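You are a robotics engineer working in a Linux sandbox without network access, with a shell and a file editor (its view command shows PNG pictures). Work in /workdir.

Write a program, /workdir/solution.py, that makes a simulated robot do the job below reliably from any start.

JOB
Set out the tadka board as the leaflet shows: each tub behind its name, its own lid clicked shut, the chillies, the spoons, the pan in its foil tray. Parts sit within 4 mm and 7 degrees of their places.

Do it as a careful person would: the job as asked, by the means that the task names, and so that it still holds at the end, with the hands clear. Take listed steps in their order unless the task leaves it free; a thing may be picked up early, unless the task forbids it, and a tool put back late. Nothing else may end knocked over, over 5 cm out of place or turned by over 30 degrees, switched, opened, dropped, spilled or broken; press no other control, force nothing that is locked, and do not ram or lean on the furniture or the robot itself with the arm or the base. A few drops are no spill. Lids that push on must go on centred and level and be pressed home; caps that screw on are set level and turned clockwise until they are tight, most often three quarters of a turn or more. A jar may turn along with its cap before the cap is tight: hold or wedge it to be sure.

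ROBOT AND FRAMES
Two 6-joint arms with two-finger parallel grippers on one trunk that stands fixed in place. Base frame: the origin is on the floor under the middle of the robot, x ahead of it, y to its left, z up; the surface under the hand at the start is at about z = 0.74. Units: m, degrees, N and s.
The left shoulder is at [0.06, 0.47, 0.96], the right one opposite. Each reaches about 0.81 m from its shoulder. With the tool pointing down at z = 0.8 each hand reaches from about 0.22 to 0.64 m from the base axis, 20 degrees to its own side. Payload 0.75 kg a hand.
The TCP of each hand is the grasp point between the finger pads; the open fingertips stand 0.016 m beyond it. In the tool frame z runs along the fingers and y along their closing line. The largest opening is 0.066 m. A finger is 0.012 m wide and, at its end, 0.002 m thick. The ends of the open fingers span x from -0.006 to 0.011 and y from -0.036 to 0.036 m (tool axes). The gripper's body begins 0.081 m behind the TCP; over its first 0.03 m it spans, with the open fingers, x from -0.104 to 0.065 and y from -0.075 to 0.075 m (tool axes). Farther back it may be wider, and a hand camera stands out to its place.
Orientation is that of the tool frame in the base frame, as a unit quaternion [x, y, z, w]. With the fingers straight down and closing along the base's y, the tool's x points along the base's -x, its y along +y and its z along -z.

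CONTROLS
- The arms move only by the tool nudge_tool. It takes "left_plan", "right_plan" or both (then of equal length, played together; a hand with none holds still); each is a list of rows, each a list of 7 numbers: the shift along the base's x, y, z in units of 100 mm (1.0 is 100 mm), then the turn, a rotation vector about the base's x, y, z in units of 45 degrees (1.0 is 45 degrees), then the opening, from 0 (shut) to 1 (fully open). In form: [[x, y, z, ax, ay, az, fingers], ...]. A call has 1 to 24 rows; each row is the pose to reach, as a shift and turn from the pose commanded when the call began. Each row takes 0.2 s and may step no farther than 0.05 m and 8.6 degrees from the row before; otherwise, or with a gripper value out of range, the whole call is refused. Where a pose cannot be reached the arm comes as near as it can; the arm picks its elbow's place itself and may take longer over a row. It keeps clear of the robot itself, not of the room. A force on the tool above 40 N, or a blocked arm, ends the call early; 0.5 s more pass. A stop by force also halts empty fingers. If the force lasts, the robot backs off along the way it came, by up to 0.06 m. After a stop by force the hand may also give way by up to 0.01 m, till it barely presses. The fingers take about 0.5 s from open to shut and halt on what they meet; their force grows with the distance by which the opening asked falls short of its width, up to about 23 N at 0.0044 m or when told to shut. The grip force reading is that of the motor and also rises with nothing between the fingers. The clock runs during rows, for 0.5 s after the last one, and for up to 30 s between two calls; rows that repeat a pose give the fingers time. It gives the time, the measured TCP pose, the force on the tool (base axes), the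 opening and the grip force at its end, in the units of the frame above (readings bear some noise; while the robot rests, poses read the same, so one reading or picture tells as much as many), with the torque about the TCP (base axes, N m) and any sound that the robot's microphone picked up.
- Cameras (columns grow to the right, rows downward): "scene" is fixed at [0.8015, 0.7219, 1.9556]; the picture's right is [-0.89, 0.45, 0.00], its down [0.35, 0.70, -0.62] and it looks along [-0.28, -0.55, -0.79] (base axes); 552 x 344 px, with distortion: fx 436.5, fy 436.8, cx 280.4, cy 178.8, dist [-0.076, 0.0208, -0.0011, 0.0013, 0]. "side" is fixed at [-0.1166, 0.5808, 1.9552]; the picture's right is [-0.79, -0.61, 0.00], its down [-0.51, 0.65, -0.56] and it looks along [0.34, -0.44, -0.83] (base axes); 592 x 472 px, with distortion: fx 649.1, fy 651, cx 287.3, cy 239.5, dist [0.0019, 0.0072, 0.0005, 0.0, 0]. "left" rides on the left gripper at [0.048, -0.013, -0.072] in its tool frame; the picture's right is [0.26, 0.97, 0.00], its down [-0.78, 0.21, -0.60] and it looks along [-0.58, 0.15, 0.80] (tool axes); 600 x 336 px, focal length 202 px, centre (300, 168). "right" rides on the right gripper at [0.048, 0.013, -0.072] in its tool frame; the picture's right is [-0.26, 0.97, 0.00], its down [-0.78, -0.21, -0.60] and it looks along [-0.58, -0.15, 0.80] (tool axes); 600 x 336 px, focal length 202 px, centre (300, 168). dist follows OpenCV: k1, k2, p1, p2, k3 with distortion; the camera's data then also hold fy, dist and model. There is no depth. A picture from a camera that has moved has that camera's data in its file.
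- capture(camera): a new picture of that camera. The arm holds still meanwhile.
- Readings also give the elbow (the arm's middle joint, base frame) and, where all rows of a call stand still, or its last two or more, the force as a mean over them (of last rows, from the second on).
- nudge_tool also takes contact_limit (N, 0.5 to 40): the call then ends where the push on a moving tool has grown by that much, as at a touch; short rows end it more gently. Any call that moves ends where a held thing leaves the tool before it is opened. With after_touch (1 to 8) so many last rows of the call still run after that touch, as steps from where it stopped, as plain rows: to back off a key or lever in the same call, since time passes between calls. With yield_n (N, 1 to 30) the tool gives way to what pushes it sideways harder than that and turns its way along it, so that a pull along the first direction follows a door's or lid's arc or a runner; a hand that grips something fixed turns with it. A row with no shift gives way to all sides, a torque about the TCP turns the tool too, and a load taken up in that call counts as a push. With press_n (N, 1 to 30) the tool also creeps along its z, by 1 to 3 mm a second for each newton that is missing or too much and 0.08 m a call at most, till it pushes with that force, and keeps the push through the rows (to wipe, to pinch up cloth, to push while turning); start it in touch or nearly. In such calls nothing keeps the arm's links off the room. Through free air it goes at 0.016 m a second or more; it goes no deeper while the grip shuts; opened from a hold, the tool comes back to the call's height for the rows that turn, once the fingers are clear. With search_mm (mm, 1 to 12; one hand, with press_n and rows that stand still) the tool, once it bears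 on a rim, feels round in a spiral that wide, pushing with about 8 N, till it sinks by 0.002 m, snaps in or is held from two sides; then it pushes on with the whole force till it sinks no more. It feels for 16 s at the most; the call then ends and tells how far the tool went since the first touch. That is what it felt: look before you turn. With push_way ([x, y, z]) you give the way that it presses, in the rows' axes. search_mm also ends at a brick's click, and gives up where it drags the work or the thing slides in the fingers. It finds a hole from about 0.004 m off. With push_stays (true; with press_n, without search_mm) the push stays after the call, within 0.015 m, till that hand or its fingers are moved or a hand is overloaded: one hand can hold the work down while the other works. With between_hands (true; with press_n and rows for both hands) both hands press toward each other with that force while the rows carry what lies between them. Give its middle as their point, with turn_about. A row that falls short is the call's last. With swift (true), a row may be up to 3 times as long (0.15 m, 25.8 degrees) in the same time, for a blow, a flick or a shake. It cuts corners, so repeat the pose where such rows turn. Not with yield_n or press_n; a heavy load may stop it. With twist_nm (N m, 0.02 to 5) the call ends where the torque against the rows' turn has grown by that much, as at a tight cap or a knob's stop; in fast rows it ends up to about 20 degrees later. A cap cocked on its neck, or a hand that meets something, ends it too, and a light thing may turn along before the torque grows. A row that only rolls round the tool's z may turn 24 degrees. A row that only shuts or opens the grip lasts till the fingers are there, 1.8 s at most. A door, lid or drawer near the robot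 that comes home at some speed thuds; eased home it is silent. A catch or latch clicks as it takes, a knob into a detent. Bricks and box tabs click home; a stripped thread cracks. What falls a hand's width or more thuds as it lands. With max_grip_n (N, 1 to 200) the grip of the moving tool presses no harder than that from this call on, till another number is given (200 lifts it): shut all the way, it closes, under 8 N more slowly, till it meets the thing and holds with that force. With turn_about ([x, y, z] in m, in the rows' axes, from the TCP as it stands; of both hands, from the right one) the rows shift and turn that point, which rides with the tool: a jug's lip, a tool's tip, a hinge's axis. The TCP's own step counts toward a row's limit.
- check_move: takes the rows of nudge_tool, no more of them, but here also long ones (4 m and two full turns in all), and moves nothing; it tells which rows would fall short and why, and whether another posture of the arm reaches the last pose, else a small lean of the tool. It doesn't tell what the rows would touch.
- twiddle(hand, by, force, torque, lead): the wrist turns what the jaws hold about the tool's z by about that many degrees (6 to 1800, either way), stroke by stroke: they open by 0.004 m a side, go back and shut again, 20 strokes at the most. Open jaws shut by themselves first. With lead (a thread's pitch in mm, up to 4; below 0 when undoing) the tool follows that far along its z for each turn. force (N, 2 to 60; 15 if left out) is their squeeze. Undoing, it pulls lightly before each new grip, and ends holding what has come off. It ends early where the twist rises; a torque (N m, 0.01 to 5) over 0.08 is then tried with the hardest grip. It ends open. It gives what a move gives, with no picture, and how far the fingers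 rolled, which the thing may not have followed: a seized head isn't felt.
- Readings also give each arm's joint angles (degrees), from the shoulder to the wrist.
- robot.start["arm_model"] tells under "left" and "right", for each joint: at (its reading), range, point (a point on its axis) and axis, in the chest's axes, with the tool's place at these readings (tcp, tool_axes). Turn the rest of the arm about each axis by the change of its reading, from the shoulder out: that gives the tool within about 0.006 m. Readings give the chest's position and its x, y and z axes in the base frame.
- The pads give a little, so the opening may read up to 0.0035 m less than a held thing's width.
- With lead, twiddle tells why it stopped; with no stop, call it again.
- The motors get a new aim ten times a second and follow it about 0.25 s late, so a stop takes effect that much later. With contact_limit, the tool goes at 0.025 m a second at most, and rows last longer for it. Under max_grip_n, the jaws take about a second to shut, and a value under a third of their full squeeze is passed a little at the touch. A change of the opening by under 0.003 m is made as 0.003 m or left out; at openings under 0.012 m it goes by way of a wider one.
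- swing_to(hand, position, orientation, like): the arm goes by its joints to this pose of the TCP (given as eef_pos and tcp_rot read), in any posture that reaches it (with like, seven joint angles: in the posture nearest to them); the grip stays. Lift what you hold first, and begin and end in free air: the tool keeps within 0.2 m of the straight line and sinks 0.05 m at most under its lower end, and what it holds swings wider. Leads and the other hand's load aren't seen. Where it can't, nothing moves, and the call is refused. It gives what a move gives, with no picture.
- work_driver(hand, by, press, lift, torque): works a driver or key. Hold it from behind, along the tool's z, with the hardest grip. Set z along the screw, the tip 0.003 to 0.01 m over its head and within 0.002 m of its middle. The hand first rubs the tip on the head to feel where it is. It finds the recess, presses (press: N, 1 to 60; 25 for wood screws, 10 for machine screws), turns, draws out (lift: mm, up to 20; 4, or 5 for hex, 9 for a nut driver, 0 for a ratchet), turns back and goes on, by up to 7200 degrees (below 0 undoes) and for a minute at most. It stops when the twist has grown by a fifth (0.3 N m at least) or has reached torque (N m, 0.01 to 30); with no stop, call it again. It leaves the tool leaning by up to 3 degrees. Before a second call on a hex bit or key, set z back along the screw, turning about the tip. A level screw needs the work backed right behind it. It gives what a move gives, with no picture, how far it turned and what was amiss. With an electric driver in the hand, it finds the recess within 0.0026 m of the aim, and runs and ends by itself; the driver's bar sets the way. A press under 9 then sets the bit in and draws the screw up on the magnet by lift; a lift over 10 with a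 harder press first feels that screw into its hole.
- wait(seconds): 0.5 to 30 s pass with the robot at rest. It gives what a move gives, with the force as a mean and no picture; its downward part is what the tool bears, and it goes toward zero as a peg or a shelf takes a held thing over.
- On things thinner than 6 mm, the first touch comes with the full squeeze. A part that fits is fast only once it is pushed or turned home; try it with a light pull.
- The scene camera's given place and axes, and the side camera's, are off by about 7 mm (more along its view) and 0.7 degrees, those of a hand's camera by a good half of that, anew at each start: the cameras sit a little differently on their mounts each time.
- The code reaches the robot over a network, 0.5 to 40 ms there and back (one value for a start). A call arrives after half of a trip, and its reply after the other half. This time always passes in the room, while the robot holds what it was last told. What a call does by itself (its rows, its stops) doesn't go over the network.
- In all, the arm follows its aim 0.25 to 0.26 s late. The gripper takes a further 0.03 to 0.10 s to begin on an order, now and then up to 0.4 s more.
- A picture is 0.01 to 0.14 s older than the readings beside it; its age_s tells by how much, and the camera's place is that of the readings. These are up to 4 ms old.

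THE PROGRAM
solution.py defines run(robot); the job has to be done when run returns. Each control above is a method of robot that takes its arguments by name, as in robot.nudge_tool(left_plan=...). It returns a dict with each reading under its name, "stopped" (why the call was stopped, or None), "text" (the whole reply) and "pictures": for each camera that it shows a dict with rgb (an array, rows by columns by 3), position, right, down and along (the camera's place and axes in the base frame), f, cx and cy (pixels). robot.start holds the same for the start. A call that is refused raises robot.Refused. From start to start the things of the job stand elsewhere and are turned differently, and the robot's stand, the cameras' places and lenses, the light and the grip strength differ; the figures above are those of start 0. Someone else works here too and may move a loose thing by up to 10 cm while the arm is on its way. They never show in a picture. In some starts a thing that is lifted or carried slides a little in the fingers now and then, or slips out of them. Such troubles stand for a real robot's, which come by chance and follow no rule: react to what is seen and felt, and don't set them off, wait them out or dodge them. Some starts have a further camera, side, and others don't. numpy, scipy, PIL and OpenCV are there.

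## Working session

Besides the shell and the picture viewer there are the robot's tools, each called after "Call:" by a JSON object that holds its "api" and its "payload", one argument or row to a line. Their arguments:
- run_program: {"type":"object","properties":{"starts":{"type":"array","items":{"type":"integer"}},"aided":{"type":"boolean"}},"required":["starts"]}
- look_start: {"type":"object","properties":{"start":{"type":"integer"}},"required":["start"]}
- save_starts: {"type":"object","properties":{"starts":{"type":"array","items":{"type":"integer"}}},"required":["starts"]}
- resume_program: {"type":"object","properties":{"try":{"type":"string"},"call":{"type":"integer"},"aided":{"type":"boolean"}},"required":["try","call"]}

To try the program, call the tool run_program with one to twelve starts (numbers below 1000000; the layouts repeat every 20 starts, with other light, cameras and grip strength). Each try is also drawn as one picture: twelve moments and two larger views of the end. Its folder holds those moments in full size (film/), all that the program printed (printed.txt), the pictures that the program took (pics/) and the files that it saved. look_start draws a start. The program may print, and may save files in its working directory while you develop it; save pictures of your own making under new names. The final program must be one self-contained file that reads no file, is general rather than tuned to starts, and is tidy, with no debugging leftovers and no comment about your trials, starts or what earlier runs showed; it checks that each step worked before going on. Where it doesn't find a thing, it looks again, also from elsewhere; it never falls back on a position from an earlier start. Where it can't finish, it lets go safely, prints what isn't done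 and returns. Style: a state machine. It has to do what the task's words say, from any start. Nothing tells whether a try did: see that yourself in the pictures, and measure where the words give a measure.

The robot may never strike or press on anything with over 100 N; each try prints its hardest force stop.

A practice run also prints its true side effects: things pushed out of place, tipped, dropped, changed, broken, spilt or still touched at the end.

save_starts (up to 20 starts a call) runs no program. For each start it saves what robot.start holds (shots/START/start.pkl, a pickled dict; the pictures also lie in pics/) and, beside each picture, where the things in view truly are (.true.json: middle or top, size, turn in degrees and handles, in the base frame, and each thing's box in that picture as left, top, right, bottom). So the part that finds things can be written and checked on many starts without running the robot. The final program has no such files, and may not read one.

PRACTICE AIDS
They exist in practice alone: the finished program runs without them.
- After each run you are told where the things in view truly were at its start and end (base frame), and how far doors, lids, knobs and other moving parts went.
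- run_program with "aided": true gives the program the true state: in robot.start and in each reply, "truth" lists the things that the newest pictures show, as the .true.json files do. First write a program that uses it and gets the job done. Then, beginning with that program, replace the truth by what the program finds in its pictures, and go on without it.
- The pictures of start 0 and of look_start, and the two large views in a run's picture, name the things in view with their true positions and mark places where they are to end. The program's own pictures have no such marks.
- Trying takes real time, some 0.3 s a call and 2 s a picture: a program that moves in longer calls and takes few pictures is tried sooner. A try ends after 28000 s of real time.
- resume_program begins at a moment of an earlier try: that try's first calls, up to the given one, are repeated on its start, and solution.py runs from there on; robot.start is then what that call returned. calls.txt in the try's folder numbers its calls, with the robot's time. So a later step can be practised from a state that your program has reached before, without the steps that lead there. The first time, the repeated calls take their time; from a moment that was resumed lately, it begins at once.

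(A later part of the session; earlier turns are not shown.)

```bash
cd /workdir/dev; cat > g10.py <<'EOF'
from util import *
L=pickle.load(open('../runs/048_start41/log.pkl','rb'))
for k in range(139,146):
    n,a,r=L[k]; print(k,n,list(a),r.get('stopped'),r.get('left_eef_pos'),r.get('right_eef_pos'),r.get('right_joint angles'), r['text'][:80].replace('\n',' '))
pickle.dump(L[:150],open('../runs/048_start41/log.pkl','wb'))
EOF
python3 g10.py; cat ../exp/common.py | head -30; grep -n "class Rec" -A25 harness.py ../exp/common.py build.py | head -50; du -sh ../runs
```

```text
139 nudge_tool ['left_plan'] None [0.3614, 0.0276, 0.7735] [0.2984, -0.394, 1.0551] [14.5, -21.7, 0.0, 113.0, 4.0, 87.2, 35.3] time: 492.8 left_eef_pos: [0.3614, 0.0276, 0.7735] left_tcp_rot: [-0.011, 1.0, -
140 nudge_tool ['left_plan'] None [0.3531, 0.0278, 0.7739] [0.2984, -0.394, 1.0551] [14.5, -21.7, 0.0, 113.0, 4.0, 87.2, 35.3] time: 493.5 left_eef_pos: [0.3531, 0.0278, 0.7739] left_tcp_rot: [-0.011, 1.0, -
141 nudge_tool ['left_plan'] None [0.3501, 0.0182, 0.7768] [0.2984, -0.394, 1.0551] [14.5, -21.7, 0.0, 113.0, 4.0, 87.2, 35.3] time: 494.7 left_eef_pos: [0.3501, 0.0182, 0.7768] left_tcp_rot: [-0.011, 1.0, -
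142 nudge_tool ['left_plan'] None [0.3538, 0.028, 0.7738] [0.2984, -0.394, 1.0551] [14.5, -21.7, 0.0, 113.0, 4.0, 87.2, 35.3] time: 495.4 left_eef_pos: [0.3538, 0.028, 0.7738] left_tcp_rot: [-0.011, 1.0, -0
143 nudge_tool ['left_plan'] None [0.3524, 0.079, 0.8516] [0.2984, -0.394, 1.0551] [14.5, -21.7, 0.0, 113.0, 4.0, 87.2, 35.3] time: 497.4 left_eef_pos: [0.3524, 0.079, 0.8516] left_tcp_rot: [-0.012, 1.0, -0
144 nudge_tool ['left_plan'] None [0.2967, 0.4004, 1.055] [0.2984, -0.3939, 1.0551] [14.5, -21.7, 0.0, 113.0, 4.0, 87.2, 35.3] time: 500.3 left_eef_pos: [0.2967, 0.4004, 1.055] left_tcp_rot: [-0.175, 0.984, 
145 nudge_tool ['left_plan'] None [0.3466, 0.0756, 0.8408] [0.2984, -0.394, 1.0551] [14.5, -21.7, 0.0, 113.0, 4.0, 87.2, 35.3] time: 505.3 left_eef_pos: [0.3466, 0.0756, 0.8408] left_tcp_rot: [0.697, 0.717, 
def T(x,y,z,az,l): return pose([x,y,z],tool_rotation(az*DEG,l*DEG))
COL=dict(ghee='yellow',hing='green',cumin='red',mustard='black',garlic='white',turmeric='blue')
def make(name):
    if 'tub' in name: return Tub(name,COL[name.split()[0]])
    if 'lid' in name: return Lid(name,name.split()[0])
    if 'chilli' in name: return Chilli(name)
    if 'spoon' in name: return Spoon(name,*dict(large=(SLOTS[0],129.7,20.7,15),medium=(SLOTS[1],117.6,14.4,10.3),small=(SLOTS[2],106.2,9,6))[name.split()[0]])
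    if 'foil' in name: return Foil(name,pose((*RECESS,-HOLE_DEPTH)))
    if 'pan' in name: return Pan(name,pose((*RECESS,1*MM-HOLE_DEPTH),rot_z(-math.pi/2)))
def truth_pose(t):
    c=np.array(t['centre']); R=rot_z(t['yaw']*DEG); n=t['name']
    if 'spoon' in n:
        if t['tilt']>45: R=R@rot_x(-t['tilt']*DEG)
        return pose(c-R@[0,t['size'][1]/2-.001,t['size'][2]/2],R)
    return pose(c-R@[.0475 if 'pan' in n else 0,0,t['size'][2]/2],R)
def fmt(tw): return f"{(tw[:3]/DEG).round(1)}deg {(tw[3:]/MM).round(1)}mm"
class Lab:
    def __init__(s,robot):
        np.set_printoptions(precision=1,suppress=True,linewidth=170)
        s.robot=Rec(robot); s.cal=Calibration(robot.start); s.arms={h:Arm(s.robot,h,s.cal) for h in SIDES}; s.rec=[]; s.f=open('log.txt','w')
        b=[t for t in robot.start['truth'] if 'board' in t['name']][0]
        s.cal.loosen_board(0,pose([*b['centre'][:2],BOARD_TOP],rot_z(b['yaw']*DEG))); s.things=[]; s.board=Board('board')
        for t in robot.start['truth']:
            th=make(t['name'])
            if th: th.place=truth_pose(t); s.things.append(th)
        for th,x in zip([t for t in s.things if isinstance(t,Chilli)],GROOVES): th.goal=pose((x,GROOVE_Y,0),rot_z(math.pi/2))
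        s.supports=[Solid(pose([.5,0,0]),(1,2,TABLE))]+[Solid(pose([.45,y,TABLE]),(.5,.25,.009)) for y in(-.33,.3)]
    def log(s,*a): print(*a,file=s.f,flush=True)
    def get(s,n): return [t for t in s.things if n in t.name][0]
    def solids(s,*but):
harness.py:2:class Rec:
harness.py-3-    """logs calls and replies; pictures are stored by the runner itself"""
harness.py-4-    def __init__(s,robot):
harness.py-5-        s._r=robot; s.start=robot.start; s.Refused=robot.Refused; s.log=[('start',{},s.strip(robot.start))]
harness.py-6-    def strip(s,r):
harness.py-7-        r=dict(r); r['pictures']={k:{a:b for a,b in v.items() if a!='rgb'} for k,v in r.get('pictures',{}).items()}; return r
harness.py-8-    def __getattr__(s,n):
harness.py-9-        f=getattr(s._r,n)
harness.py-10-        def call(**k):
harness.py-11-            r=f(**k); s.log.append((n,k,s.strip(r))); return r
harness.py-12-        return call
harness.py-13-    def dump(s): pickle.dump(s.log,open('log.pkl','wb'))
972M	../runs
```

```bash
cd /workdir; python3 - <<'EOF'
s=open('dev/harness.py').read()
s=s.replace("            r=f(**k);","            if len(s.log)>globals().get('_MAX',2500): raise RuntimeError('too many calls')\n            r=f(**k);")
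open('dev/harness.py','w').write(s)
s=open('exp/x8.py').read()
s=s.replace("((0,(90,135,180)),(1,(0,45,90)))","((0,(90,135,180,45)),)").replace("(0,4),(0,8),(-8,6),(8,6),(0,6)","(0,5),(-14,6),(-7,6),(7,6),(14,6)")
s=s.replace("r=61-.8-.46*d","r=(59 if f==45 else 61)-.8-.46*d").replace("push=1.1*","push=(1.6 if f==45 else 1.1)*")
s+="_MAX=260\n"
open('exp/x8.py','w').write(s)
open('exp/x7.py','a').write("_MAX=300\n")
EOF
python3 dev/build.py dev/trace.py exp/res.py exp/x8.py; grep -n "_MAX" solution.py
```

```text
2331:            if len(s.log)>globals().get('_MAX',2500): raise RuntimeError('too many calls')
2473:_MAX=260
```

Call:
{"api": "resume_program", "payload": {
  "try": "015_start41",
  "call": 215,
  "aided": true
}}

```text
start 41: the program ran to its end; ended at 566 s after 209 calls; force stops 0; side effects: none; picture: runs/049_start41/film.png
truly, at the start (base frame, m): tadka board middle [0.483, 0.03, 0.771], turned -87.0 degrees; ghee tub middle [0.607, -0.195, 0.773], turned -90.0 degrees; hing tub middle [0.527, -0.195, 0.773], turned -90.0 degrees; cumin tub middle [0.607, -0.355, 0.773], turned -90.0 degrees; mustard tub middle [0.527, -0.275, 0.773], turned -90.0 degrees; garlic tub middle [0.539, -0.364, 0.773], turned 158.0 degrees; turmeric tub middle [0.596, -0.288, 0.773], turned 118.0 degrees; large ghee spoon middle [0.609, 0.313, 0.818], turned -92.0 degrees; medium cumin spoon middle [0.61, 0.417, 0.811], turned -92.0 degrees; small hing spoon middle [0.606, 0.366, 0.806], turned -92.0 degrees; foil drip tray middle [0.505, 0.426, 0.762], turned -92.0 degrees; black tadka pan middle [0.377, 0.386, 0.77], turned -84.0 degrees; whole chilli middle [0.433, 0.294, 0.755], turned -101.0 degrees; whole chilli middle [0.485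, 0.291, 0.755], turned -92.0 degrees; whole chilli middle [0.538, 0.289, 0.755], turned -83.0 degrees; yellow lid middle [0.367, -0.275, 0.755], turned 90.0 degrees
truly, at the end (base frame, m): tadka board middle [0.408, 0.003, 0.771], turned -90.0 degrees; ghee tub middle [0.607, -0.195, 0.773], turned -90.0 degrees; hing tub middle [0.527, -0.195, 0.773], turned -90.0 degrees; cumin tub middle [0.422, -0.034, 0.776], turned -94.0 degrees; mustard tub middle [0.527, -0.275, 0.773], turned -90.0 degrees; garlic tub middle [0.539, -0.364, 0.773], turned 157.0 degrees; turmeric tub middle [0.613, -0.263, 0.773], turned 119.0 degrees; large ghee spoon middle [0.609, 0.313, 0.818], turned -92.0 degrees; medium cumin spoon middle [0.61, 0.417, 0.811], turned -92.0 degrees; small hing spoon middle [0.605, 0.366, 0.806], turned -92.0 degrees; foil drip tray middle [0.505, 0.426, 0.762], turned -92.0 degrees; black tadka pan middle [0.377, 0.386, 0.77], turned -84.0 degrees; whole chilli middle [0.46, 0.035, 0.774], turned 0.0 degrees; whole chilli middle [0.485, 0.291, 0.755], turned -92.0 degrees; whole chilli middle [0.538, 0.289, 0.755], turned -83.0 degrees; yellow lid middle [0.367, -0.275, 0.755], turned 90.0 degrees
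```

```bash
cd /workdir/dev; ./lg.sh 049 | head -12; python3 g9.py 049
```

```text
  floor 0 90 -13.3
  floor 0 135 -13.0
  floor 0 180 -13.3
  floor 0 45 -13.2
real 179s
0 90 63.1(t2 d3.7) 63.1(t-12 d6.0) 63.2(t-3 d3.6) 63.3(t10 d3.3) 63.2(t17 d4.3) [408.   3.] [408.   3.]
0 270 62.4(t2 d3.2) 62.5(t-11 d5.1) 62.7(t-5 d6.3) 62.7(t8 d6.5) 62.7(t17 d6.1) [408.   3.] [408.   3.]
0 135 60.1(t-1 d5.0) 59.3(t-14 d6.1) 59.4(t-7 d6.4) 60.8(t8 d5.8) 61.0(t14 d5.9) [408.   3.] [408.   3.]
0 315 63.2(t-1 d4.9) 63.6(t-14 d5.5) 63.6(t-8 d5.4) 63.5(t6 d5.4) 63.9(t12 d6.0) [408.   3.] [408.   3.]
0 180 63.1(t-1 d5.8) 63.0(t-15 d5.6) 63.3(t-9 d6.0) 63.0(t5 d6.7) 63.3(t12 d6.0) [408.   3.] [408.   3.]
0 360 63.8(t-4 d5.3) 63.4(t-17 d3.7) 63.7(t-11 d5.7) 63.5(t3 d5.7) 63.5(t10 d4.9) [408.   3.] [408.   3.]
0 45 61.0(t1 d2.7) 60.5(t-13 d4.9) 61.5(t-6 d5.3) 61.3(t9 d4.5) 61.3(t14 d4.3) [408.   3.] [408.   3.]
0 225 59.2(t0 d4.7) 58.9(t-13 d5.5) 59.1(t-6 d5.0) 59.0(t7 d5.1) 59.1(t14 d5.7) [408.   3.] [408.   3.]
```

```bash
cd /workdir
python3 - <<'EOF'
s=open('exp/x7.py').read()
a=s.index('TRIALS='); b=s.index('Job.set_down=')
s=s[:a]+'''TRIALS=[(180,174,2,7.5,.5),(180,196,-2,7.5,.5),(90,104,-2,7.5,.5)]
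def _set_down(s):
    arm,part=s.transfer.arm,s.part
    grip=apply(inverse(s.held),FINGERTIP); near=unit(grip*(1,1,0))
    arm.set_opening(arm.opening,max_grip_n=5); _log('  cap',arm.width/MM,arm.grip)
    for k,(vee,first,step,depth,pull) in enumerate(TRIALS):
        def target(b): return s.scene.board.place@part.goal@pose(rotation=rot_z(b*DEG-math.atan2(near[1],near[0])))
        def tool(b,tilt,shift,height): return target(b)@twisted(np.eye(4),np.r_[np.cross(UP,near)*tilt*DEG,(near*shift+UP*height)*MM],grip)@inverse(s.held)
        nb=bearings(vee*DEG); nw=s.scene.board.place[:3,:3]@nb
        def at(b):
            e=(apply(inverse(target(b))@arm.tool,FINGERTIP)-grip)/MM
            return '[%.1f %.1f %.1f g%.0f| %s y%d]'%(e@near,e@np.cross(UP,near),e[2],arm.grip,_ft(s,nb),_T(s,'foil')['yaw']-_T(s,'board')['yaw'])
        def go(to,**k):
            for _ in range(3):
                with contextlib.suppress(Slip): arm.move(to,**k); break
        out=[]; h=13.8-depth; b=first
        go(tool(b,6,-6,40),stride=.012); s.see_held(); arm.settle(tool(b,6,-6,24)); out+=[at(b)]
        go(tool(b,6,-6,h),stride=.007,free=False); out+=[at(b)]
        go(tool(b,6,0,h),stride=.004,free=False,push=pull*nw); out+=[at(b)]
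        for i in range(12):
            b=first+i*step
            go(tool(b,1,0,h),stride=.004,free=False,push=pull*nw); out+=['\\n    '*(i%4==0)+at(b)]
            t=_T(s,'foil')
            if t['centre'][2]<.7745 and t['tilt']<=1: break
        go(tool(b,1,0,1),stride=.007,free=False,push=.3*pull*nw); out+=[at(b)]
        _log('  TRIAL',vee,first,step,depth,pull); _log('   ',*out)
        go(tool(b,0,0,26),stride=.007,free=False); go(tool(b,0,0,40))
        if not s.holds(): break
    return State.END
'''+s[b:]
open('exp/x7.py','w').write(s)
EOF
python3 dev/build.py dev/trace.py exp/res.py exp/x7.py; tail -3 solution.py
```

```text
    globals()['print']=lambda *a,**k: None
    _r(robot)
_MAX=300
```

Call:
{"api": "resume_program", "payload": {
  "try": "015_start41",
  "call": 215,
  "aided": true
}}

```text
start 41: the program ran to its end; ended at 442 s after 68 calls; force stops 0; side effects: none; picture: runs/050_start41/film.png
truly, at the start (base frame, m): tadka board middle [0.483, 0.03, 0.771], turned -87.0 degrees; ghee tub middle [0.607, -0.195, 0.773], turned -90.0 degrees; hing tub middle [0.527, -0.195, 0.773], turned -90.0 degrees; cumin tub middle [0.607, -0.355, 0.773], turned -90.0 degrees; mustard tub middle [0.527, -0.275, 0.773], turned -90.0 degrees; garlic tub middle [0.539, -0.364, 0.773], turned 158.0 degrees; turmeric tub middle [0.596, -0.288, 0.773], turned 118.0 degrees; large ghee spoon middle [0.609, 0.313, 0.818], turned -92.0 degrees; medium cumin spoon middle [0.61, 0.417, 0.811], turned -92.0 degrees; small hing spoon middle [0.606, 0.366, 0.806], turned -92.0 degrees; foil drip tray middle [0.505, 0.426, 0.762], turned -92.0 degrees; black tadka pan middle [0.377, 0.386, 0.77], turned -84.0 degrees; whole chilli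 middle [0.433, 0.294, 0.755], turned -101.0 degrees; whole chilli middle [0.485, 0.291, 0.755], turned -92.0 degrees; whole chilli middle [0.538, 0.289, 0.755], turned -83.0 degrees; yellow lid middle [0.367, -0.275, 0.755], turned 90.0 degrees
truly, at the end (base frame, m): tadka board middle [0.408, 0.005, 0.771], turned -90.0 degrees; ghee tub middle [0.607, -0.195, 0.773], turned -90.0 degrees; hing tub middle [0.527, -0.195, 0.773], turned -90.0 degrees; cumin tub middle [0.421, -0.033, 0.776], turned -94.0 degrees; mustard tub middle [0.527, -0.275, 0.773], turned -90.0 degrees; garlic tub middle [0.539, -0.364, 0.773], turned 157.0 degrees; turmeric tub middle [0.613, -0.263, 0.773], turned 119.0 degrees; large ghee spoon middle [0.609, 0.313, 0.818], turned -92.0 degrees; medium cumin spoon middle [0.61, 0.417, 0.811], turned -92.0 degrees; small hing spoon middle [0.605, 0.366, 0.806], turned -92.0 degrees; foil drip tray middle [0.336, 0.071, 0.778], turned 100.0 degrees; black tadka pan middle [0.377, 0.386, 0.77], turned -84.0 degrees; whole chilli middle [0.46, 0.037, 0.774], turned 0.0 degrees; whole chilli middle [0.485, 0.291, 0.755], turned -92.0 degrees; whole chilli middle [0.538, 0.289, 0.755], turned -83.0 degrees; yellow lid middle [0.367, -0.275, 0.755], turned 90.0 degrees
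```

```bash
cd /workdir/dev; ./lg.sh 050 | head -30
```

```text
  left head -15->-60 lean 10 off 0mm 45d cpu 1.1
  refit foil tray p3 ok 0.85/291 change r[-0. -0.  0.] s[-1.3  0.3  0.6] 
GRASP foil tray #6 t360
  nip 4.2/0.0 4.2/0.0 3.0/0.8 2.7/2.2 2.7/0.9 2.7/2.8
  w 2.7 g 3.2
  cap 2.7 3.3
  TRIAL 180 174 2 7.5 0.5
    [-5.7 -0.2 23.6 g4| -3,2 28/4 y183] [-6.1 -0.5 5.9 g3| -3,1 11/4 y183] [-2.3 -0.1 4.7 g4| -0,-1 11/6 y185] 
    [-2.5 -0.2 6.7 g4| -1,-1 10/4 y184] [-2.9 -1.9 7.3 g4| -1,-1 10/4 y184] [-2.7 -2.2 7.3 g4| -1,-1 10/4 y185] [-2.4 -0.6 7.3 g4| -0,-1 9/4 y187] 
    [-2.1 -0.3 6.9 g5| -0,0 9/5 y189] [-2.1 -1.4 6.8 g4| -0,0 9/5 y190] [-1.6 -1.9 6.3 g5| -0,0 8/5 y191] [-1.4 -1.6 6.1 g5| -1,0 8/5 y193] 
    [-1.8 -2.1 6.6 g5| -1,0 7/4 y194] [-2.1 -2.8 6.5 g5| -1,0 7/4 y195] [-1.9 -3.7 7.0 g6| -1,0 8/4 y196] [-1.9 -3.0 7.6 g6| -1,0 8/4 y199] [-2.2 -0.7 2.8 g5| -2,0 7/6 y201]
  TRIAL 180 196 -2 7.5 0.5
    [-6.5 0.1 24.7 g5| -4,-4 23/1 y205] [-5.6 0.9 6.4 g3| -4,-3 9/6 y204] [-2.0 0.6 6.3 g4| -1,0 9/6 y203] 
    [-1.8 0.2 6.9 g4| -1,0 8/5 y203] [-1.9 1.5 7.2 g3| -1,0 8/4 y202] [-2.0 1.6 6.3 g4| -1,0 7/5 y200] [-1.8 1.7 6.0 g4| -1,0 7/5 y198] 
    [-1.5 1.1 6.4 g4| -1,0 7/4 y196] [-1.1 1.6 6.0 g4| -0,0 6/4 y194] [-0.8 2.3 6.4 g4| -0,0 6/4 y193] [-1.5 2.8 6.4 g4| -0,0 6/4 y192] 
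    [-1.4 2.9 5.8 g4| -0,0 5/4 y191] [-0.8 2.9 5.1 g4| -0,-1 5/4 y190] [-1.4 2.7 4.9 g5| -0,-1 3/2 y189] [-2.4 2.5 7.3 g5| -1,-1 2/1 y187] [-2.3 0.3 2.4 g5| -1,-1 1/0 y187]
real 108s
```

```bash
cd /workdir
cd dev; python3 - <<'EOF'
from ed import sub
import re
p='../src/26_things.py'; s=open(p).read()
a=s.index('    @staticmethod\n    def drawing'); b=s.index('    def sits(self, board, strict):\n        """It can jam')
s=s[:a]+'''    def take(self, arm):
        arm.nip(self.squeeze)

    def way_in(self, grip):
        """It fits tightly and jams if it tips. So the held edge goes half way in and is drawn to the wall,
        and the tray is then turned to and fro till it has worked its way down."""
        near = unit(grip * (1, 1, 0))

        def stage(turn, tilt, shift, height, pull):
            twist = np.r_[np.cross(UP, near) * tilt * DEG, (near * shift + UP * height) * MM]
            return pose(rotation=rot_z(turn * DEG)) @ twisted(np.eye(4), twist, grip), pull * near

        return ([stage(0, 6, -6, 24, 0), stage(0, 6, -6, 6.3, 0), stage(0, 6, 0, 6.3, 0.5), stage(0, 1, 0, 6.3, 0.5)]
                + [stage(self.TWIST * (-1) ** k, 0, 0, height, 0.5) for k, height in enumerate((6, 6, 6, 6, 5, 4, 3))]
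                + [stage(0, 0, 0, self.drop / MM, 0.2)])

'''+s[b:]
s=s.replace('''    girth, gape, drop = 2.8 * MM, 24 * MM, 1 * MM
''','''    girth, gape, squeeze, drop = 2.8 * MM, 24 * MM, 5.0, 1 * MM
    TWIST = 15
''')
open(p,'w').write(s)
sub('30_','''    def nip(self):''','''    def nip(self, most):''')
sub('30_','''0, 1):
                return
            if self.grip < 2:
                opening = max(2.5 * MM, opening - 0.4 * MM)
''','''0, 1):
                break
            if self.grip < 2:
                opening = max(2.5 * MM, opening - 0.4 * MM)
        with contextlib.suppress(Slip):
            self.set_opening(opening, max_grip_n=most)
''')
sub('50_','''        """A tight part is best held so that the fingers close across the arm's plane, where the arm is soft."""
        tools = goal @ self.part.tools
        stiff = [(unit((tools[:, :3, 3] - shoulder(arm.hand)) * (1, 1, 0)) * tools[:, :3, 1]).sum(1) for arm in self.arms]
        return self.eases(raised(goal, max(0.0, self.part.drop)), wanted) * (1 - 0.7 * self.part.tight * np.square(stiff))
''','''        """A tight part is held at the board's left or front edge, with room to turn it."""
        part, goal = self.part, raised(goal, max(0.0, self.part.drop))
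        if not part.tight:
            return self.eases(goal, wanted)
        sides = unit((apply(part.tools, FINGERTIP) * (1, 1, 0))) @ goal[:3, :3].T @ self.scene.board.place[:3, :3]
        wanted = [want & (sides[:, :2].min(1) < -0.99) for want in wanted]
        return np.min([self.eases(goal @ pose(rotation=rot_z(side * part.TWIST * DEG)), wanted) for side in (-1, 1)], 0)
''')
sub('50_','self.turns_of(goal, 8) if','self.turns_of(goal, 24 if self.part.tight else 8) if')
p='../src/60_job.py'; s=open(p).read()
a=s.index('    def coax(self):'); b=s.index('    def check(self):'); s=s[:a]+s[b:]
s=s.replace('''    COAX = "ease the foil tray off the rim of its recess"\n''','').replace("COAX_TURNS, COAX_GAPE, COAX_FORCE = (0, 28, -28), 3 * MM, 2.0\n",'')
s=s.replace('''            jammed = part.tight and part.miss(scene.board.place)[0] < 7 * MM and self.tries[part] < MOST_TRIES
            return State.COAX if jammed else State.PLAN
''','''            return State.PLAN
''')
open(p,'w').write(s)
s=open('trace.py').read(); s=s.replace("def _nip(s,b,r):","def _nip(s,b,r,*a):"); open('trace.py','w').write(s)
EOF
grep -n "^def apply" -A4 ../src/10_geometry.py; grep -n "^def unit" -A3 ../src/10_geometry.py
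cat > ../exp/x2.py <<'EOF'
def _T(s,name):
    for n,k,r in s.robot.log[::-1]:
        for t in r.get('truth') or []:
            if name in t['name']: return t
def _ft(s):
    t,b=_T(s,'foil'),_T(s,'board')
    return '%d/%d y%d'%(round(t['centre'][2]*1000-765),t['tilt'],(t['yaw']-b['yaw'])%360)
_lw=Job.lower
def _lower2(s,nudge):
    arm=s.transfer.arm; out=[]; mv=arm.move; t=_T(s,'foil')
    g=apply(inverse(s.held),FINGERTIP); near=unit(g*(1,1,0)); F=arm.tool@s.held; d=F[:3,:3].T@(np.array(t['centre'])-apply(F,s.part.middle))/MM
    _log('  near %d %s in-hand %.0f %.0f %.0f'%(round(math.atan2(*(s.transfer.target[:3,:3]@near)[1::-1])/DEG)%360,arm.hand,d@near,d@np.cross(UP,near),d[2]),_ft(s))
    def move(*a,**k): mv(*a,**k); out.append('%s g%.0f'%(_ft(s),arm.grip))
    arm.move=move
    try: return _lw(s,nudge)
    finally: del arm.move; _log('   ',' | '.join(out))
Job.lower=_lower2
_N=[0]; _ck=Job.check
def _check(s):
    part=s.part; s.tries[part]=0; s.tries[part,State.PLAN]=0
    r=_ck(s); _log('  RESULT',_N[0],len(s.robot.log),_ft(s),r.name)
    if any(max(q.get('left_grip_force',0),q.get('right_grip_force',0))>20 for n,k,q in s.robot.log[3:]): return State.END
    _N[0]+=1; part.done=False
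    return State.CHOOSE if _N[0]<_CYCLES else State.END
Job.check=_check
Job.open_parts=lambda s: [s.scene.foil] if s.tries[State.RECOVER]<5 and s.scene.foil.place is not None else []
Job.inspect=lambda s: State.END
Job.bring_board=lambda s: (s.tries.update({State.BRING_BOARD:9}),State.CHOOSE)[1]
def run(robot,_r=run):
    globals()['print']=lambda *a,**k: None
    _r(robot)
_MAX=450; _CYCLES=4
EOF
cat > lg.sh <<'EOF'
#!/bin/bash
grep -v "^PLAN\|^APPROACH\|^CARRY\|^SET_DOWN\|^CHECK\|left the tool" /workdir/runs/$1*/log.txt | sed -E 's/(ok|FAIL) ([0-9.]+\/[0-9]+ ){4,}/\1 ... /' | cut -c1-230
EOF
cd ..; python3 dev/build.py dev/trace.py exp/res.py exp/x2.py; python3 -c "import ast;ast.parse(open('solution.py').read())"; cat dev/p3.py | head -20
```

```text
63:def apply(matrix, points):
64-    return np.asarray(points, float) @ matrix[:3, :3].T + matrix[:3, 3]
65-
66-
67-def shifted(matrix, shift):
119:def unit(vectors):
120-    return vectors / (np.linalg.norm(vectors, axis=-1, keepdims=True) + 1e-12)
121-
122-
from p1 import *
for s in map(int,sys.argv[1:]):
    sc,arms=world(s)
    for m,c in zip(sc.mats,(np.mean([t.centre for t in sc.tubs],0)-[.075,0,0],np.mean([t.centre for t in [sc.pan,sc.foil,*sc.chillies,*sc.spoons] if tilt_of(t.place)<.3],0))): m.place=pose([c[0],c[1]+np.sign(c[1])*.02,TABLE])
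    t0=time.time(); bp=BoardPlanner(sc,arms); w=bp.way(); t1=time.time(); g=w and bp.grips(w)
    print(s,f'nearest {bp.nearest:.2f}',w and (len(w),w[-1][:2,3].round(3),round(yaw_of(w[-1])/DEG)),g and (len(g[1]),[(x[:3,3]*1000).round() for x in g[0]]),f'{t1-t0:.1f} {time.time()-t1:.1f}')
    if g: sc.board.place=w[-1]
    out=[]
    for step in sc.steps:
        for p in step:
            if p.place is None: continue
            t0=time.time()
            for k in range(3):
                t=Planner(sc,arms,p).plan()
                if t is None: out.append(p.name+' NONE'); break
                p.place=sc.board.place@t.target
                if p.sits(sc.board.place,True): break
            if k or time.time()-t0>3: out.append(f'{p.name} x{k+1} {time.time()-t0:.0f}s')
    print('   ',out)
```

```bash
cd /workdir/dev; python3 - <<'EOF'
from ed import sub
sub('50_','''        sides = unit((apply(part.tools, FINGERTIP) * (1, 1, 0))) @ goal[:3, :3].T @ self.scene.board.place[:3, :3]
''','''        sides = (inverse(self.scene.board.place) @ goal)[:2, :2] @ unit(part.tools[:, :2] @ np.r_[FINGERTIP, 1]).T
''')
sub('50_','sides[:, :2].min(1)','sides.min(0)')
EOF
cd ..; python3 dev/build.py dev/trace.py exp/res.py exp/x2.py; cd dev; cat > p9.py <<'EOF'
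from util import *
import time
j=snap('046_start41',0); sc=j.scene; p=sc.foil; q=Foil(); p.tools,p.liking=q.tools,q.liking
t0=time.time(); t=Planner(sc,j.arms,p).plan(); g=apply(t.target@t.grasp,FINGERTIP)-t.target[:3,3]; print(t.arm.hand,math.atan2(g[1],g[0])/DEG,heading_of(t.arm.hand,sc.board.place@t.target@t.grasp)/DEG,time.time()-t0)
EOF
python3 p9.py
```

```text
left 180.0 -179.71990198540698 1.090205430984497
```

Call:
{"api": "resume_program", "payload": {
  "try": "015_start41",
  "call": 215,
  "aided": true
}}

```text
start 41: the program ran to its end; ended at 732 s after 219 calls; force stops 0; side effects: none; picture: runs/051_start41/film.png
truly, at the start (base frame, m): tadka board middle [0.483, 0.03, 0.771], turned -87.0 degrees; ghee tub middle [0.607, -0.195, 0.773], turned -90.0 degrees; hing tub middle [0.527, -0.195, 0.773], turned -90.0 degrees; cumin tub middle [0.607, -0.355, 0.773], turned -90.0 degrees; mustard tub middle [0.527, -0.275, 0.773], turned -90.0 degrees; garlic tub middle [0.539, -0.364, 0.773], turned 158.0 degrees; turmeric tub middle [0.596, -0.288, 0.773], turned 118.0 degrees; large ghee spoon middle [0.609, 0.313, 0.818], turned -92.0 degrees; medium cumin spoon middle [0.61, 0.417, 0.811], turned -92.0 degrees; small hing spoon middle [0.606, 0.366, 0.806], turned -92.0 degrees; foil drip tray middle [0.505, 0.426, 0.762], turned -92.0 degrees; black tadka pan middle [0.377, 0.386, 0.77], turned -84.0 degrees; whole chilli middle [0.433, 0.294, 0.755], turned -101.0 degrees; whole chilli middle [0.485, 0.291, 0.755], turned -92.0 degrees; whole chilli middle [0.538, 0.289, 0.755], turned -83.0 degrees; yellow lid middle [0.367, -0.275, 0.755], turned 90.0 degrees
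truly, at the end (base frame, m): tadka board middle [0.404, 0.018, 0.771], turned -90.0 degrees; ghee tub middle [0.607, -0.195, 0.773], turned -90.0 degrees; hing tub middle [0.527, -0.195, 0.773], turned -90.0 degrees; cumin tub middle [0.417, -0.02, 0.776], turned -94.0 degrees; mustard tub middle [0.527, -0.275, 0.773], turned -90.0 degrees; garlic tub middle [0.539, -0.364, 0.773], turned 157.0 degrees; turmeric tub middle [0.613, -0.263, 0.773], turned 119.0 degrees; large ghee spoon middle [0.609, 0.313, 0.818], turned -92.0 degrees; medium cumin spoon middle [0.61, 0.417, 0.811], turned -92.0 degrees; small hing spoon middle [0.605, 0.366, 0.806], turned -92.0 degrees; foil drip tray middle [0.344, 0.089, 0.766], turned 38.0 degrees; black tadka pan middle [0.377, 0.386, 0.77], turned -84.0 degrees; whole chilli middle [0.457, 0.048, 0.774], turned 0.0 degrees; whole chilli middle [0.485, 0.291, 0.755], turned -92.0 degrees; whole chilli middle [0.538, 0.289, 0.755], turned -83.0 degrees; yellow lid middle [0.367, -0.275, 0.755], turned 90.0 degrees
```

```bash
cd /workdir/dev; ./lg.sh 051 | head -60
```

```text
  left head 30->-180 lean 20 off 0mm 120d cpu 1.1
  refit foil tray p3 ok 0.81/296 change r[ 0. -0.  0.] s[-1.   0.3  0.3] 
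GRASP foil tray #6 t359
  nip 4.2/0.0 4.2/0.0 3.0/0.5 3.6/0.1 2.7/2.1 3.3/0.0 2.7/0.3 3.3/0.0 2.7/2.3
  w 3.0 g 2.6
  near 181 left in-hand 4 2 -3 27/3 y146
  lower [0. 0.] -> 2.2 r[-0.1 -0.1 -0.2] s[ 1.2 -1.6  1.2] [-4.6, 3.6, 2.4]
    12/3 y146 g3 | 14/6 y147 g2 | 11/5 y147 g3 | 9/8 y162 g2 | 9/9 y133 g2 | 9/9 y162 g3 | 10/9 y132 g3 | 9/8 y162 g2 | 9/9 y132 g3 | 9/8 y162 g2 | 8/8 y147 g2
  refit foil tray p8 ok ... change r[ -8.2  -0.6 119.7] s[1.1 0.1 6.2] miss r[ 6.1 -3.  -0.1] s[-0.1  1.1  6.2] 
  RESULT 0 53 7/6 y147 PLAN
  left head -166->-180 lean 15 off 0mm 15d cpu 1.7
  refit foil tray p11 ok ... change r[ 0.7 -0.6  0. ] s[-0.5 -0.   0.2] miss r[ 6.7 -2.3 -0.2] s[-0.   0.6  6.4] 
GRASP foil tray #59 t461
  nip 4.8/0.5 4.2/2.5 4.8/1.3 3.9/2.9 4.5/1.0 3.6/1.7 3.6/0.2 3.0/2.3 3.0/3.0
  w 3.0 g 3.0
  near 179 left in-hand 4 -0 -5 25/7 y126
  lower [0. 0.] -> 0.6 r[0.3 0.4 0.1] s[-2.4 -0.2 -0.4] [-4.2, 2.4, 1.1]
    7/7 y126 g3 | 6/5 y125 g3 | 6/4 y125 g3 | 5/3 y131 g6 | 1/1 y116 g6 | 4/2 y130 g7 | 2/1 y115 g6 | 3/2 y130 g6 | 1/1 y116 g6 | 3/1 y131 g6 | 2/1 y127 g3
  loosen 8.5
  refit foil tray p16 ok ... change r[-0.1 -0.7 -0. ] s[-0.2  0.4  0.3] miss r[  0.7  -0.  -15. ] s[-0.4 -0.2  0.3] 
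  RESULT 1 107 1/0 y125 CHOOSE
  left head 30->-180 lean 21 off 0mm 135d cpu 1.7
  refit foil tray p19 ok ... change r[ 0.1 -0.3  0. ] s[-0.1 -0.3 -0.3] miss r[  1.1   0.1 -15. ] s[-0.1 -0.4  0. ] 
GRASP foil tray #112 t549
  nip 4.2/1.3 3.9/3.3 3.3/1.6 3.9/1.2 2.7/1.5 3.0/3.0 2.7/1.9 3.0/1.6 3.3/1.7 3.0/2.3 3.0/2.9
  w 3.6 g 4.5
  near 181 left in-hand 7 -2 -10 21/2 y281
  lower [0. 0.] -> 0.6 r[0.2 0.2 0.1] s[-0.8 -0.5 -0.4] [-3.4, 3.8, 1.5]
    6/6 y281 g1 | 6/6 y281 g2 | 6/6 y281 g3 | 3/3 y286 g6 | 0/0 y273 g5 | 3/2 y287 g5 | 0/0 y272 g5 | 2/2 y287 g6 | 0/0 y272 g5 | 2/1 y288 g5 | 0/0 y282 g2
  loosen 7.0
  refit foil tray p24 ok ... change r[ 0.1 -0.5  0. ] s[-0.1  0.4  0.1] miss r[  0.3  -0.5 135. ] s[-0.4 -0.1  0.1] 
  RESULT 2 166 1/0 y282 CHOOSE
  left head 60->-90 lean 10 off 0mm 15d cpu 1.4
  refit foil tray p27 ok ... change r[-0.2 -0.1 -0. ] s[ 0.2 -0.2 -0.2] miss r[  0.2  -0.8 135. ] s[-0.2  0.1 -0.2] 
GRASP foil tray #171 t652
  nip 6.3/3.7 3.9/1.4 3.6/2.0 3.6/2.0 4.2/0.4 3.3/3.7
  w 3.6 g 3.3
  near 269 left in-hand 4 -1 -5 26/8 y127
  lower [0. 0.] -> 1.1 r[0.1 0.1 0.4] s[1.  1.3 0.1] [4.3, -4.3, 0.1]
    8/7 y127 g4 | 11/7 y126 g2 | 3/2 y126 g2 | 2/0 y135 g3 | 4/3 y118 g4 | 1/0 y141 g2 | 4/3 y120 g4 | 0/0 y138 g2 | 3/3 y119 g4 | 1/0 y141 g2 | 0/0 y129 g3
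  refit foil tray p32 ok ... change r[ 0.2  0.4 15. ] s[-0.6 -0.  -0.3] miss r[-0.4  0.2 -0. ] s[ 0.  -0.6 -0.3] 
  RESULT 3 220 1/0 y128 CHOOSE
real 426s
```

```bash
cd /workdir
cd dev; python3 - <<'EOF'
from ed import sub
sub('30_','''self.set_opening((12 - attempt % 5) * MM, max_grip_n=200)''','''self.set_opening((12 - attempt % 5) * MM, max_grip_n=most)''')
sub('30_','''0, 1):
                break
            if self.grip < 2:
                opening = max(2.5 * MM, opening - 0.4 * MM)
        with contextlib.suppress(Slip):
            self.set_opening(opening, max_grip_n=most)
''','''0, 1):
                return
            if self.grip < 2:
                opening = max(2.5 * MM, opening - 0.4 * MM)
''')
s=open('../exp/x2.py').read()
a=s.index('_N=[0]'); b=s.index('Job.open_parts')
s=s[:a]+'''_PS=[(270,.5,1,6.3,1),(180,.5,1,2,-1),(270,.5,1,2,1),(180,1.5,-2,4,-1),(270,1.5,-2,4,1),(180,1.,-3,1,-1)]
_N=[0]; _ck=Job.check; _HOME=[]; _BACK=[False]
def _way(s,grip):
    if _BACK[0]: return [(pose(h*MM*UP),NO_PUSH) for h in (20,10,0)]
    _,pull,pitch,h,sg=_PS[_N[0]]; near=unit(grip*(1,1,0))
    def stage(turn,tilt,shift,height,pull):
        twist=np.r_[np.cross(UP,near)*tilt*DEG,(near*shift+UP*height)*MM]
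        return pose(rotation=rot_z(turn*DEG))@twisted(np.eye(4),twist,grip),pull*near
    return ([stage(0,7,-6,24,0),stage(0,7,-6,h,0),stage(0,7,0,h,pull),stage(0,pitch,0,h,pull)]
        +[stage(12*sg*(-1)**k,pitch,0,min(h,z),pull) for k,z in enumerate((6,6,5,4,3))]+[stage(8*sg,0,0,1,.2)])
Foil.way_in=_way
_fe=Planner.final_eases
def _fe2(s,goal,wanted=(True,True)):
    sides=(inverse(s.scene.board.place)@goal)[:2,:2]@unit(s.part.tools[:,:2]@np.r_[FINGERTIP,1]).T
    return _fe(s,goal,[w&(_BACK[0]|(bearings(_PS[_N[0]][0]*DEG)[:2]@sides>.99)) for w in wanted])
Planner.final_eases=_fe2
def _check(s):
    part=s.part; s.tries[part]=0; s.tries[part,State.PLAN]=0; t=_T(s,'foil'); arm=s.transfer.arm
    if not _BACK[0]: _log('  RESULT',_PS[_N[0]],len(s.robot.log),_ft(s))
    if t['tilt']>1: _ck(s)
    else: arm.set_opening(FULL_OPENING); s.look(arm)
    if any(max(q.get('left_grip_force',0),q.get('right_grip_force',0))>20 for n,k,q in s.robot.log[3:]): return State.END
    part.done=False; _BACK[0]=not _BACK[0]; part.tight=not _BACK[0]
    part.goal=inverse(s.scene.board.place)@_HOME[0] if _BACK[0] else Foil().goal
    if _BACK[0] and _N[0]+1==len(_PS): return State.END
    _N[0]+=not _BACK[0]
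    return State.CHOOSE
Job.check=_check
_ap=Job.approach
def _app(s):
    if not _HOME: _HOME.append(s.part.place.copy())
    s.part.large=not _BACK[0] and not _N[0]
    return _ap(s)
Job.approach=_app
'''+s[b:]
s=s.replace('_MAX=450; _CYCLES=4','_MAX=750')
s=s.replace("    arm=s.transfer.arm; out=[]; mv","    if _BACK[0]: return _lw(s,nudge)\n    arm=s.transfer.arm; out=[]; mv")
open('../exp/x9.py','w').write(s)
EOF
cd ..; python3 dev/build.py dev/trace.py exp/res.py exp/x9.py; python3 -c "import ast;ast.parse(open('solution.py').read())"
```

```text
(no output)
```

Call:
{"api": "resume_program", "payload": {
  "try": "015_start41",
  "call": 215,
  "aided": true
}}

```text
start 41: the program ran to its end; ended at 471 s after 77 calls; force stops 0; side effects: td drip broken; picture: runs/052_start41/film.png
truly, at the start (base frame, m): tadka board middle [0.483, 0.03, 0.771], turned -87.0 degrees; ghee tub middle [0.607, -0.195, 0.773], turned -90.0 degrees; hing tub middle [0.527, -0.195, 0.773], turned -90.0 degrees; cumin tub middle [0.607, -0.355, 0.773], turned -90.0 degrees; mustard tub middle [0.527, -0.275, 0.773], turned -90.0 degrees; garlic tub middle [0.539, -0.364, 0.773], turned 158.0 degrees; turmeric tub middle [0.596, -0.288, 0.773], turned 118.0 degrees; large ghee spoon middle [0.609, 0.313, 0.818], turned -92.0 degrees; medium cumin spoon middle [0.61, 0.417, 0.811], turned -92.0 degrees; small hing spoon middle [0.606, 0.366, 0.806], turned -92.0 degrees; foil drip tray middle [0.505, 0.426, 0.762], turned -92.0 degrees; black tadka pan middle [0.377, 0.386, 0.77], turned -84.0 degrees; whole chilli middle [0.433, 0.294, 0.755], turned -101.0 degrees; whole chilli middle [0.485, 0.291, 0.755], turned -92.0 degrees; whole chilli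 middle [0.538, 0.289, 0.755], turned -83.0 degrees; yellow lid middle [0.367, -0.275, 0.755], turned 90.0 degrees
truly, at the end (base frame, m): tadka board middle [0.408, 0.004, 0.771], turned -90.0 degrees; ghee tub middle [0.607, -0.195, 0.773], turned -90.0 degrees; hing tub middle [0.527, -0.195, 0.773], turned -90.0 degrees; cumin tub middle [0.421, -0.034, 0.776], turned -94.0 degrees; mustard tub middle [0.527, -0.275, 0.773], turned -90.0 degrees; garlic tub middle [0.539, -0.364, 0.773], turned 157.0 degrees; turmeric tub middle [0.613, -0.263, 0.773], turned 119.0 degrees; large ghee spoon middle [0.609, 0.313, 0.818], turned -92.0 degrees; medium cumin spoon middle [0.61, 0.417, 0.811], turned -92.0 degrees; small hing spoon middle [0.605, 0.366, 0.806], turned -92.0 degrees; foil drip tray middle [0.352, 0.072, 0.772], turned 175.0 degrees; black tadka pan middle [0.377, 0.386, 0.77], turned -84.0 degrees; whole chilli middle [0.46, 0.036, 0.774], turned 0.0 degrees; whole chilli middle [0.485, 0.291, 0.755], turned -92.0 degrees; whole chilli middle [0.538, 0.289, 0.755], turned -83.0 degrees; yellow lid middle [0.367, -0.275, 0.755], turned 90.0 degrees
```

```bash
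cd /workdir/dev; ./lg.sh 052 | head -60; python3 - <<'EOF'
import pickle
L=pickle.load(open('../runs/052_start41/log.pkl','rb'))
for k,(n,a,r) in enumerate(L):
    if n=='nudge_tool' and 7<k<52: print(k,round(a['left_plan'][-1][6]*66,1),round(r['left_gripper_width']*1000,1),r['left_grip_force'],round(r['time'],1),end=' | ')
EOF
```

```text
  left head 15->-90 lean 10 off 0mm 15d cpu 0.9
  refit foil tray p3 ok 0.84/289 change r[-0. -0.  0.] s[-1.2  0.2  0.5] 
GRASP foil tray #6 t359
  nip 4.2/0.2 4.5/0.0 4.8/0.1 2.7/29.8
  w 2.1 g 30.2
  near 273 left in-hand 2 -1 -2 30/6 y252
  lower [0. 0.] -> 6.0 r[-0.9 -0.5  0.9] s[ 5.9 -4.   5. ] [2.9, -2.9, 5.3]
    14/6 y252 g29 | 15/6 y253 g30 | 13/2 y253 g30 | 11/5 y264 g30 | 11/7 y241 g29 | 10/9 y265 g29 | 10/9 y240 g30 | 9/8 y266 g29 | 8/8 y265 g30
  near 273 left in-hand 1 -0 -0 32/9 y254
  lower [0.  1.2] -> 5.6 r[-0.8 -0.5  1. ] s[ 6.2 -4.3  4.6] [2.2, -4.5, 7.1]
    16/9 y254 g29 | 15/9 y253 g29 | 11/8 y254 g29 | 11/9 y266 g30 | 10/9 y241 g28 | 9/9 y265 g29 | 9/9 y242 g29 | 9/8 y266 g28 | 9/8 y266 g29
  near 273 left in-hand 2 -0 -1 32/9 y255
  lower [ 0.  -1.2] -> 5.4 r[-0.8 -0.5  0.8] s[ 5.3 -3.1  4.4] [4.0, -4.8, 9.4]
    14/9 y255 g28 | 15/10 y253 g29 | 11/8 y254 g29 | 11/8 y266 g28 | 12/10 y242 g28 | 10/9 y266 g29 | 10/10 y242 g29 | 9/8 y266 g28 | 9/8 y266 g29
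  RESULT (270, 0.5, 1, 6.3, 1) 72 7/8 y265
  refit foil tray p11 ok ... change r[-7.4  1.9 15. ] s[ 0.4 -0.5  6.5] miss r[-1.  -7.5  0.1] s[0.5 0.4 6.5] 
real 163s
8 24.0 24.0 0.0 364.2 | 9 12.0 11.1 0.0 366.0 | 10 4.0 4.2 0.2 367.7 | 11 11.0 11.1 0.1 368.4 | 12 3.6 4.5 0.0 370.1 | 13 10.0 10.5 0.0 370.8 | 14 3.2 4.8 0.1 371.9 | 15 9.0 9.9 0.0 372.9 | 16 2.8 2.7 29.8 374.1 | 17 2.8 2.1 30.2 375.2 | 18 2.8 2.1 29.6 380.7 | 19 2.8 2.1 29.5 381.9 | 21 2.8 2.1 29.7 382.8 | 22 2.8 2.1 29.2 383.6 | 23 2.8 2.1 29.3 384.4 | 24 2.8 2.1 29.8 385.1 | 26 2.8 2.1 29.0 386.6 | 27 2.8 2.1 29.7 387.7 | 28 2.8 2.1 29.8 389.3 | 29 2.8 2.1 29.8 391.4 | 30 2.8 1.8 28.9 394.8 | 31 2.8 1.8 29.1 398.1 | 32 2.8 1.8 29.7 401.5 | 33 2.8 1.8 29.2 404.8 | 34 2.8 2.1 29.6 406.2 | 35 2.8 1.8 29.5 407.9 | 37 2.8 1.8 28.6 408.8 | 38 2.8 1.8 29.4 409.7 | 39 2.8 1.8 28.6 410.4 | 40 2.8 1.8 28.8 411.2 | 41 2.8 1.8 28.9 412.5 | 42 2.8 1.8 29.4 413.4 | 43 2.8 1.8 29.0 414.9 | 44 2.8 1.8 29.5 417.1 | 45 2.8 1.8 28.5 420.2 | 46 2.8 1.8 28.9 423.5 | 47 2.8 1.8 29.0 426.7 | 48 2.8 1.8 28.4 430.2 | 49 2.8 2.1 29.3 431.4 | 50 2.8 1.8 28.1 433.1 | 
```

```bash
cd /workdir
cd dev; python3 - <<'EOF'
from ed import sub
sub('30_','''self.set_opening((12 - attempt % 5) * MM, max_grip_n=most)''','''self.set_opening((12 - attempt % 5) * MM, max_grip_n=200)''')
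sub('30_','''0, 1):
                return
            if self.grip < 2:
                opening = max(2.5 * MM, opening - 0.4 * MM)
''','''0, 1):
                break
            if self.grip < 2:
                opening = max(2.5 * MM, opening - 0.4 * MM)
        with contextlib.suppress(Slip):
            self.set_opening(opening, max_grip_n=most)
''')
s=open('../exp/x9.py').read()
s=s.replace("_PS=[(270,.5,1,6.3,1),(180,.5,1,2,-1),(270,.5,1,2,1),(180,1.5,-2,4,-1),(270,1.5,-2,4,1),(180,1.,-3,1,-1)]","_PS=[(270,.7,0,1.5,1),(180,.7,0,1.5,-1),(270,1.5,-2,2,1),(180,1.5,-2,2,-1),(270,.7,-3,0,1),(180,.7,-3,0,-1)]")
open('../exp/x9.py','w').write(s)
EOF
cd ..; python3 dev/build.py dev/trace.py exp/res.py exp/x9.py; python3 -c "import ast;ast.parse(open('solution.py').read())"
```

```text
(no output)
```

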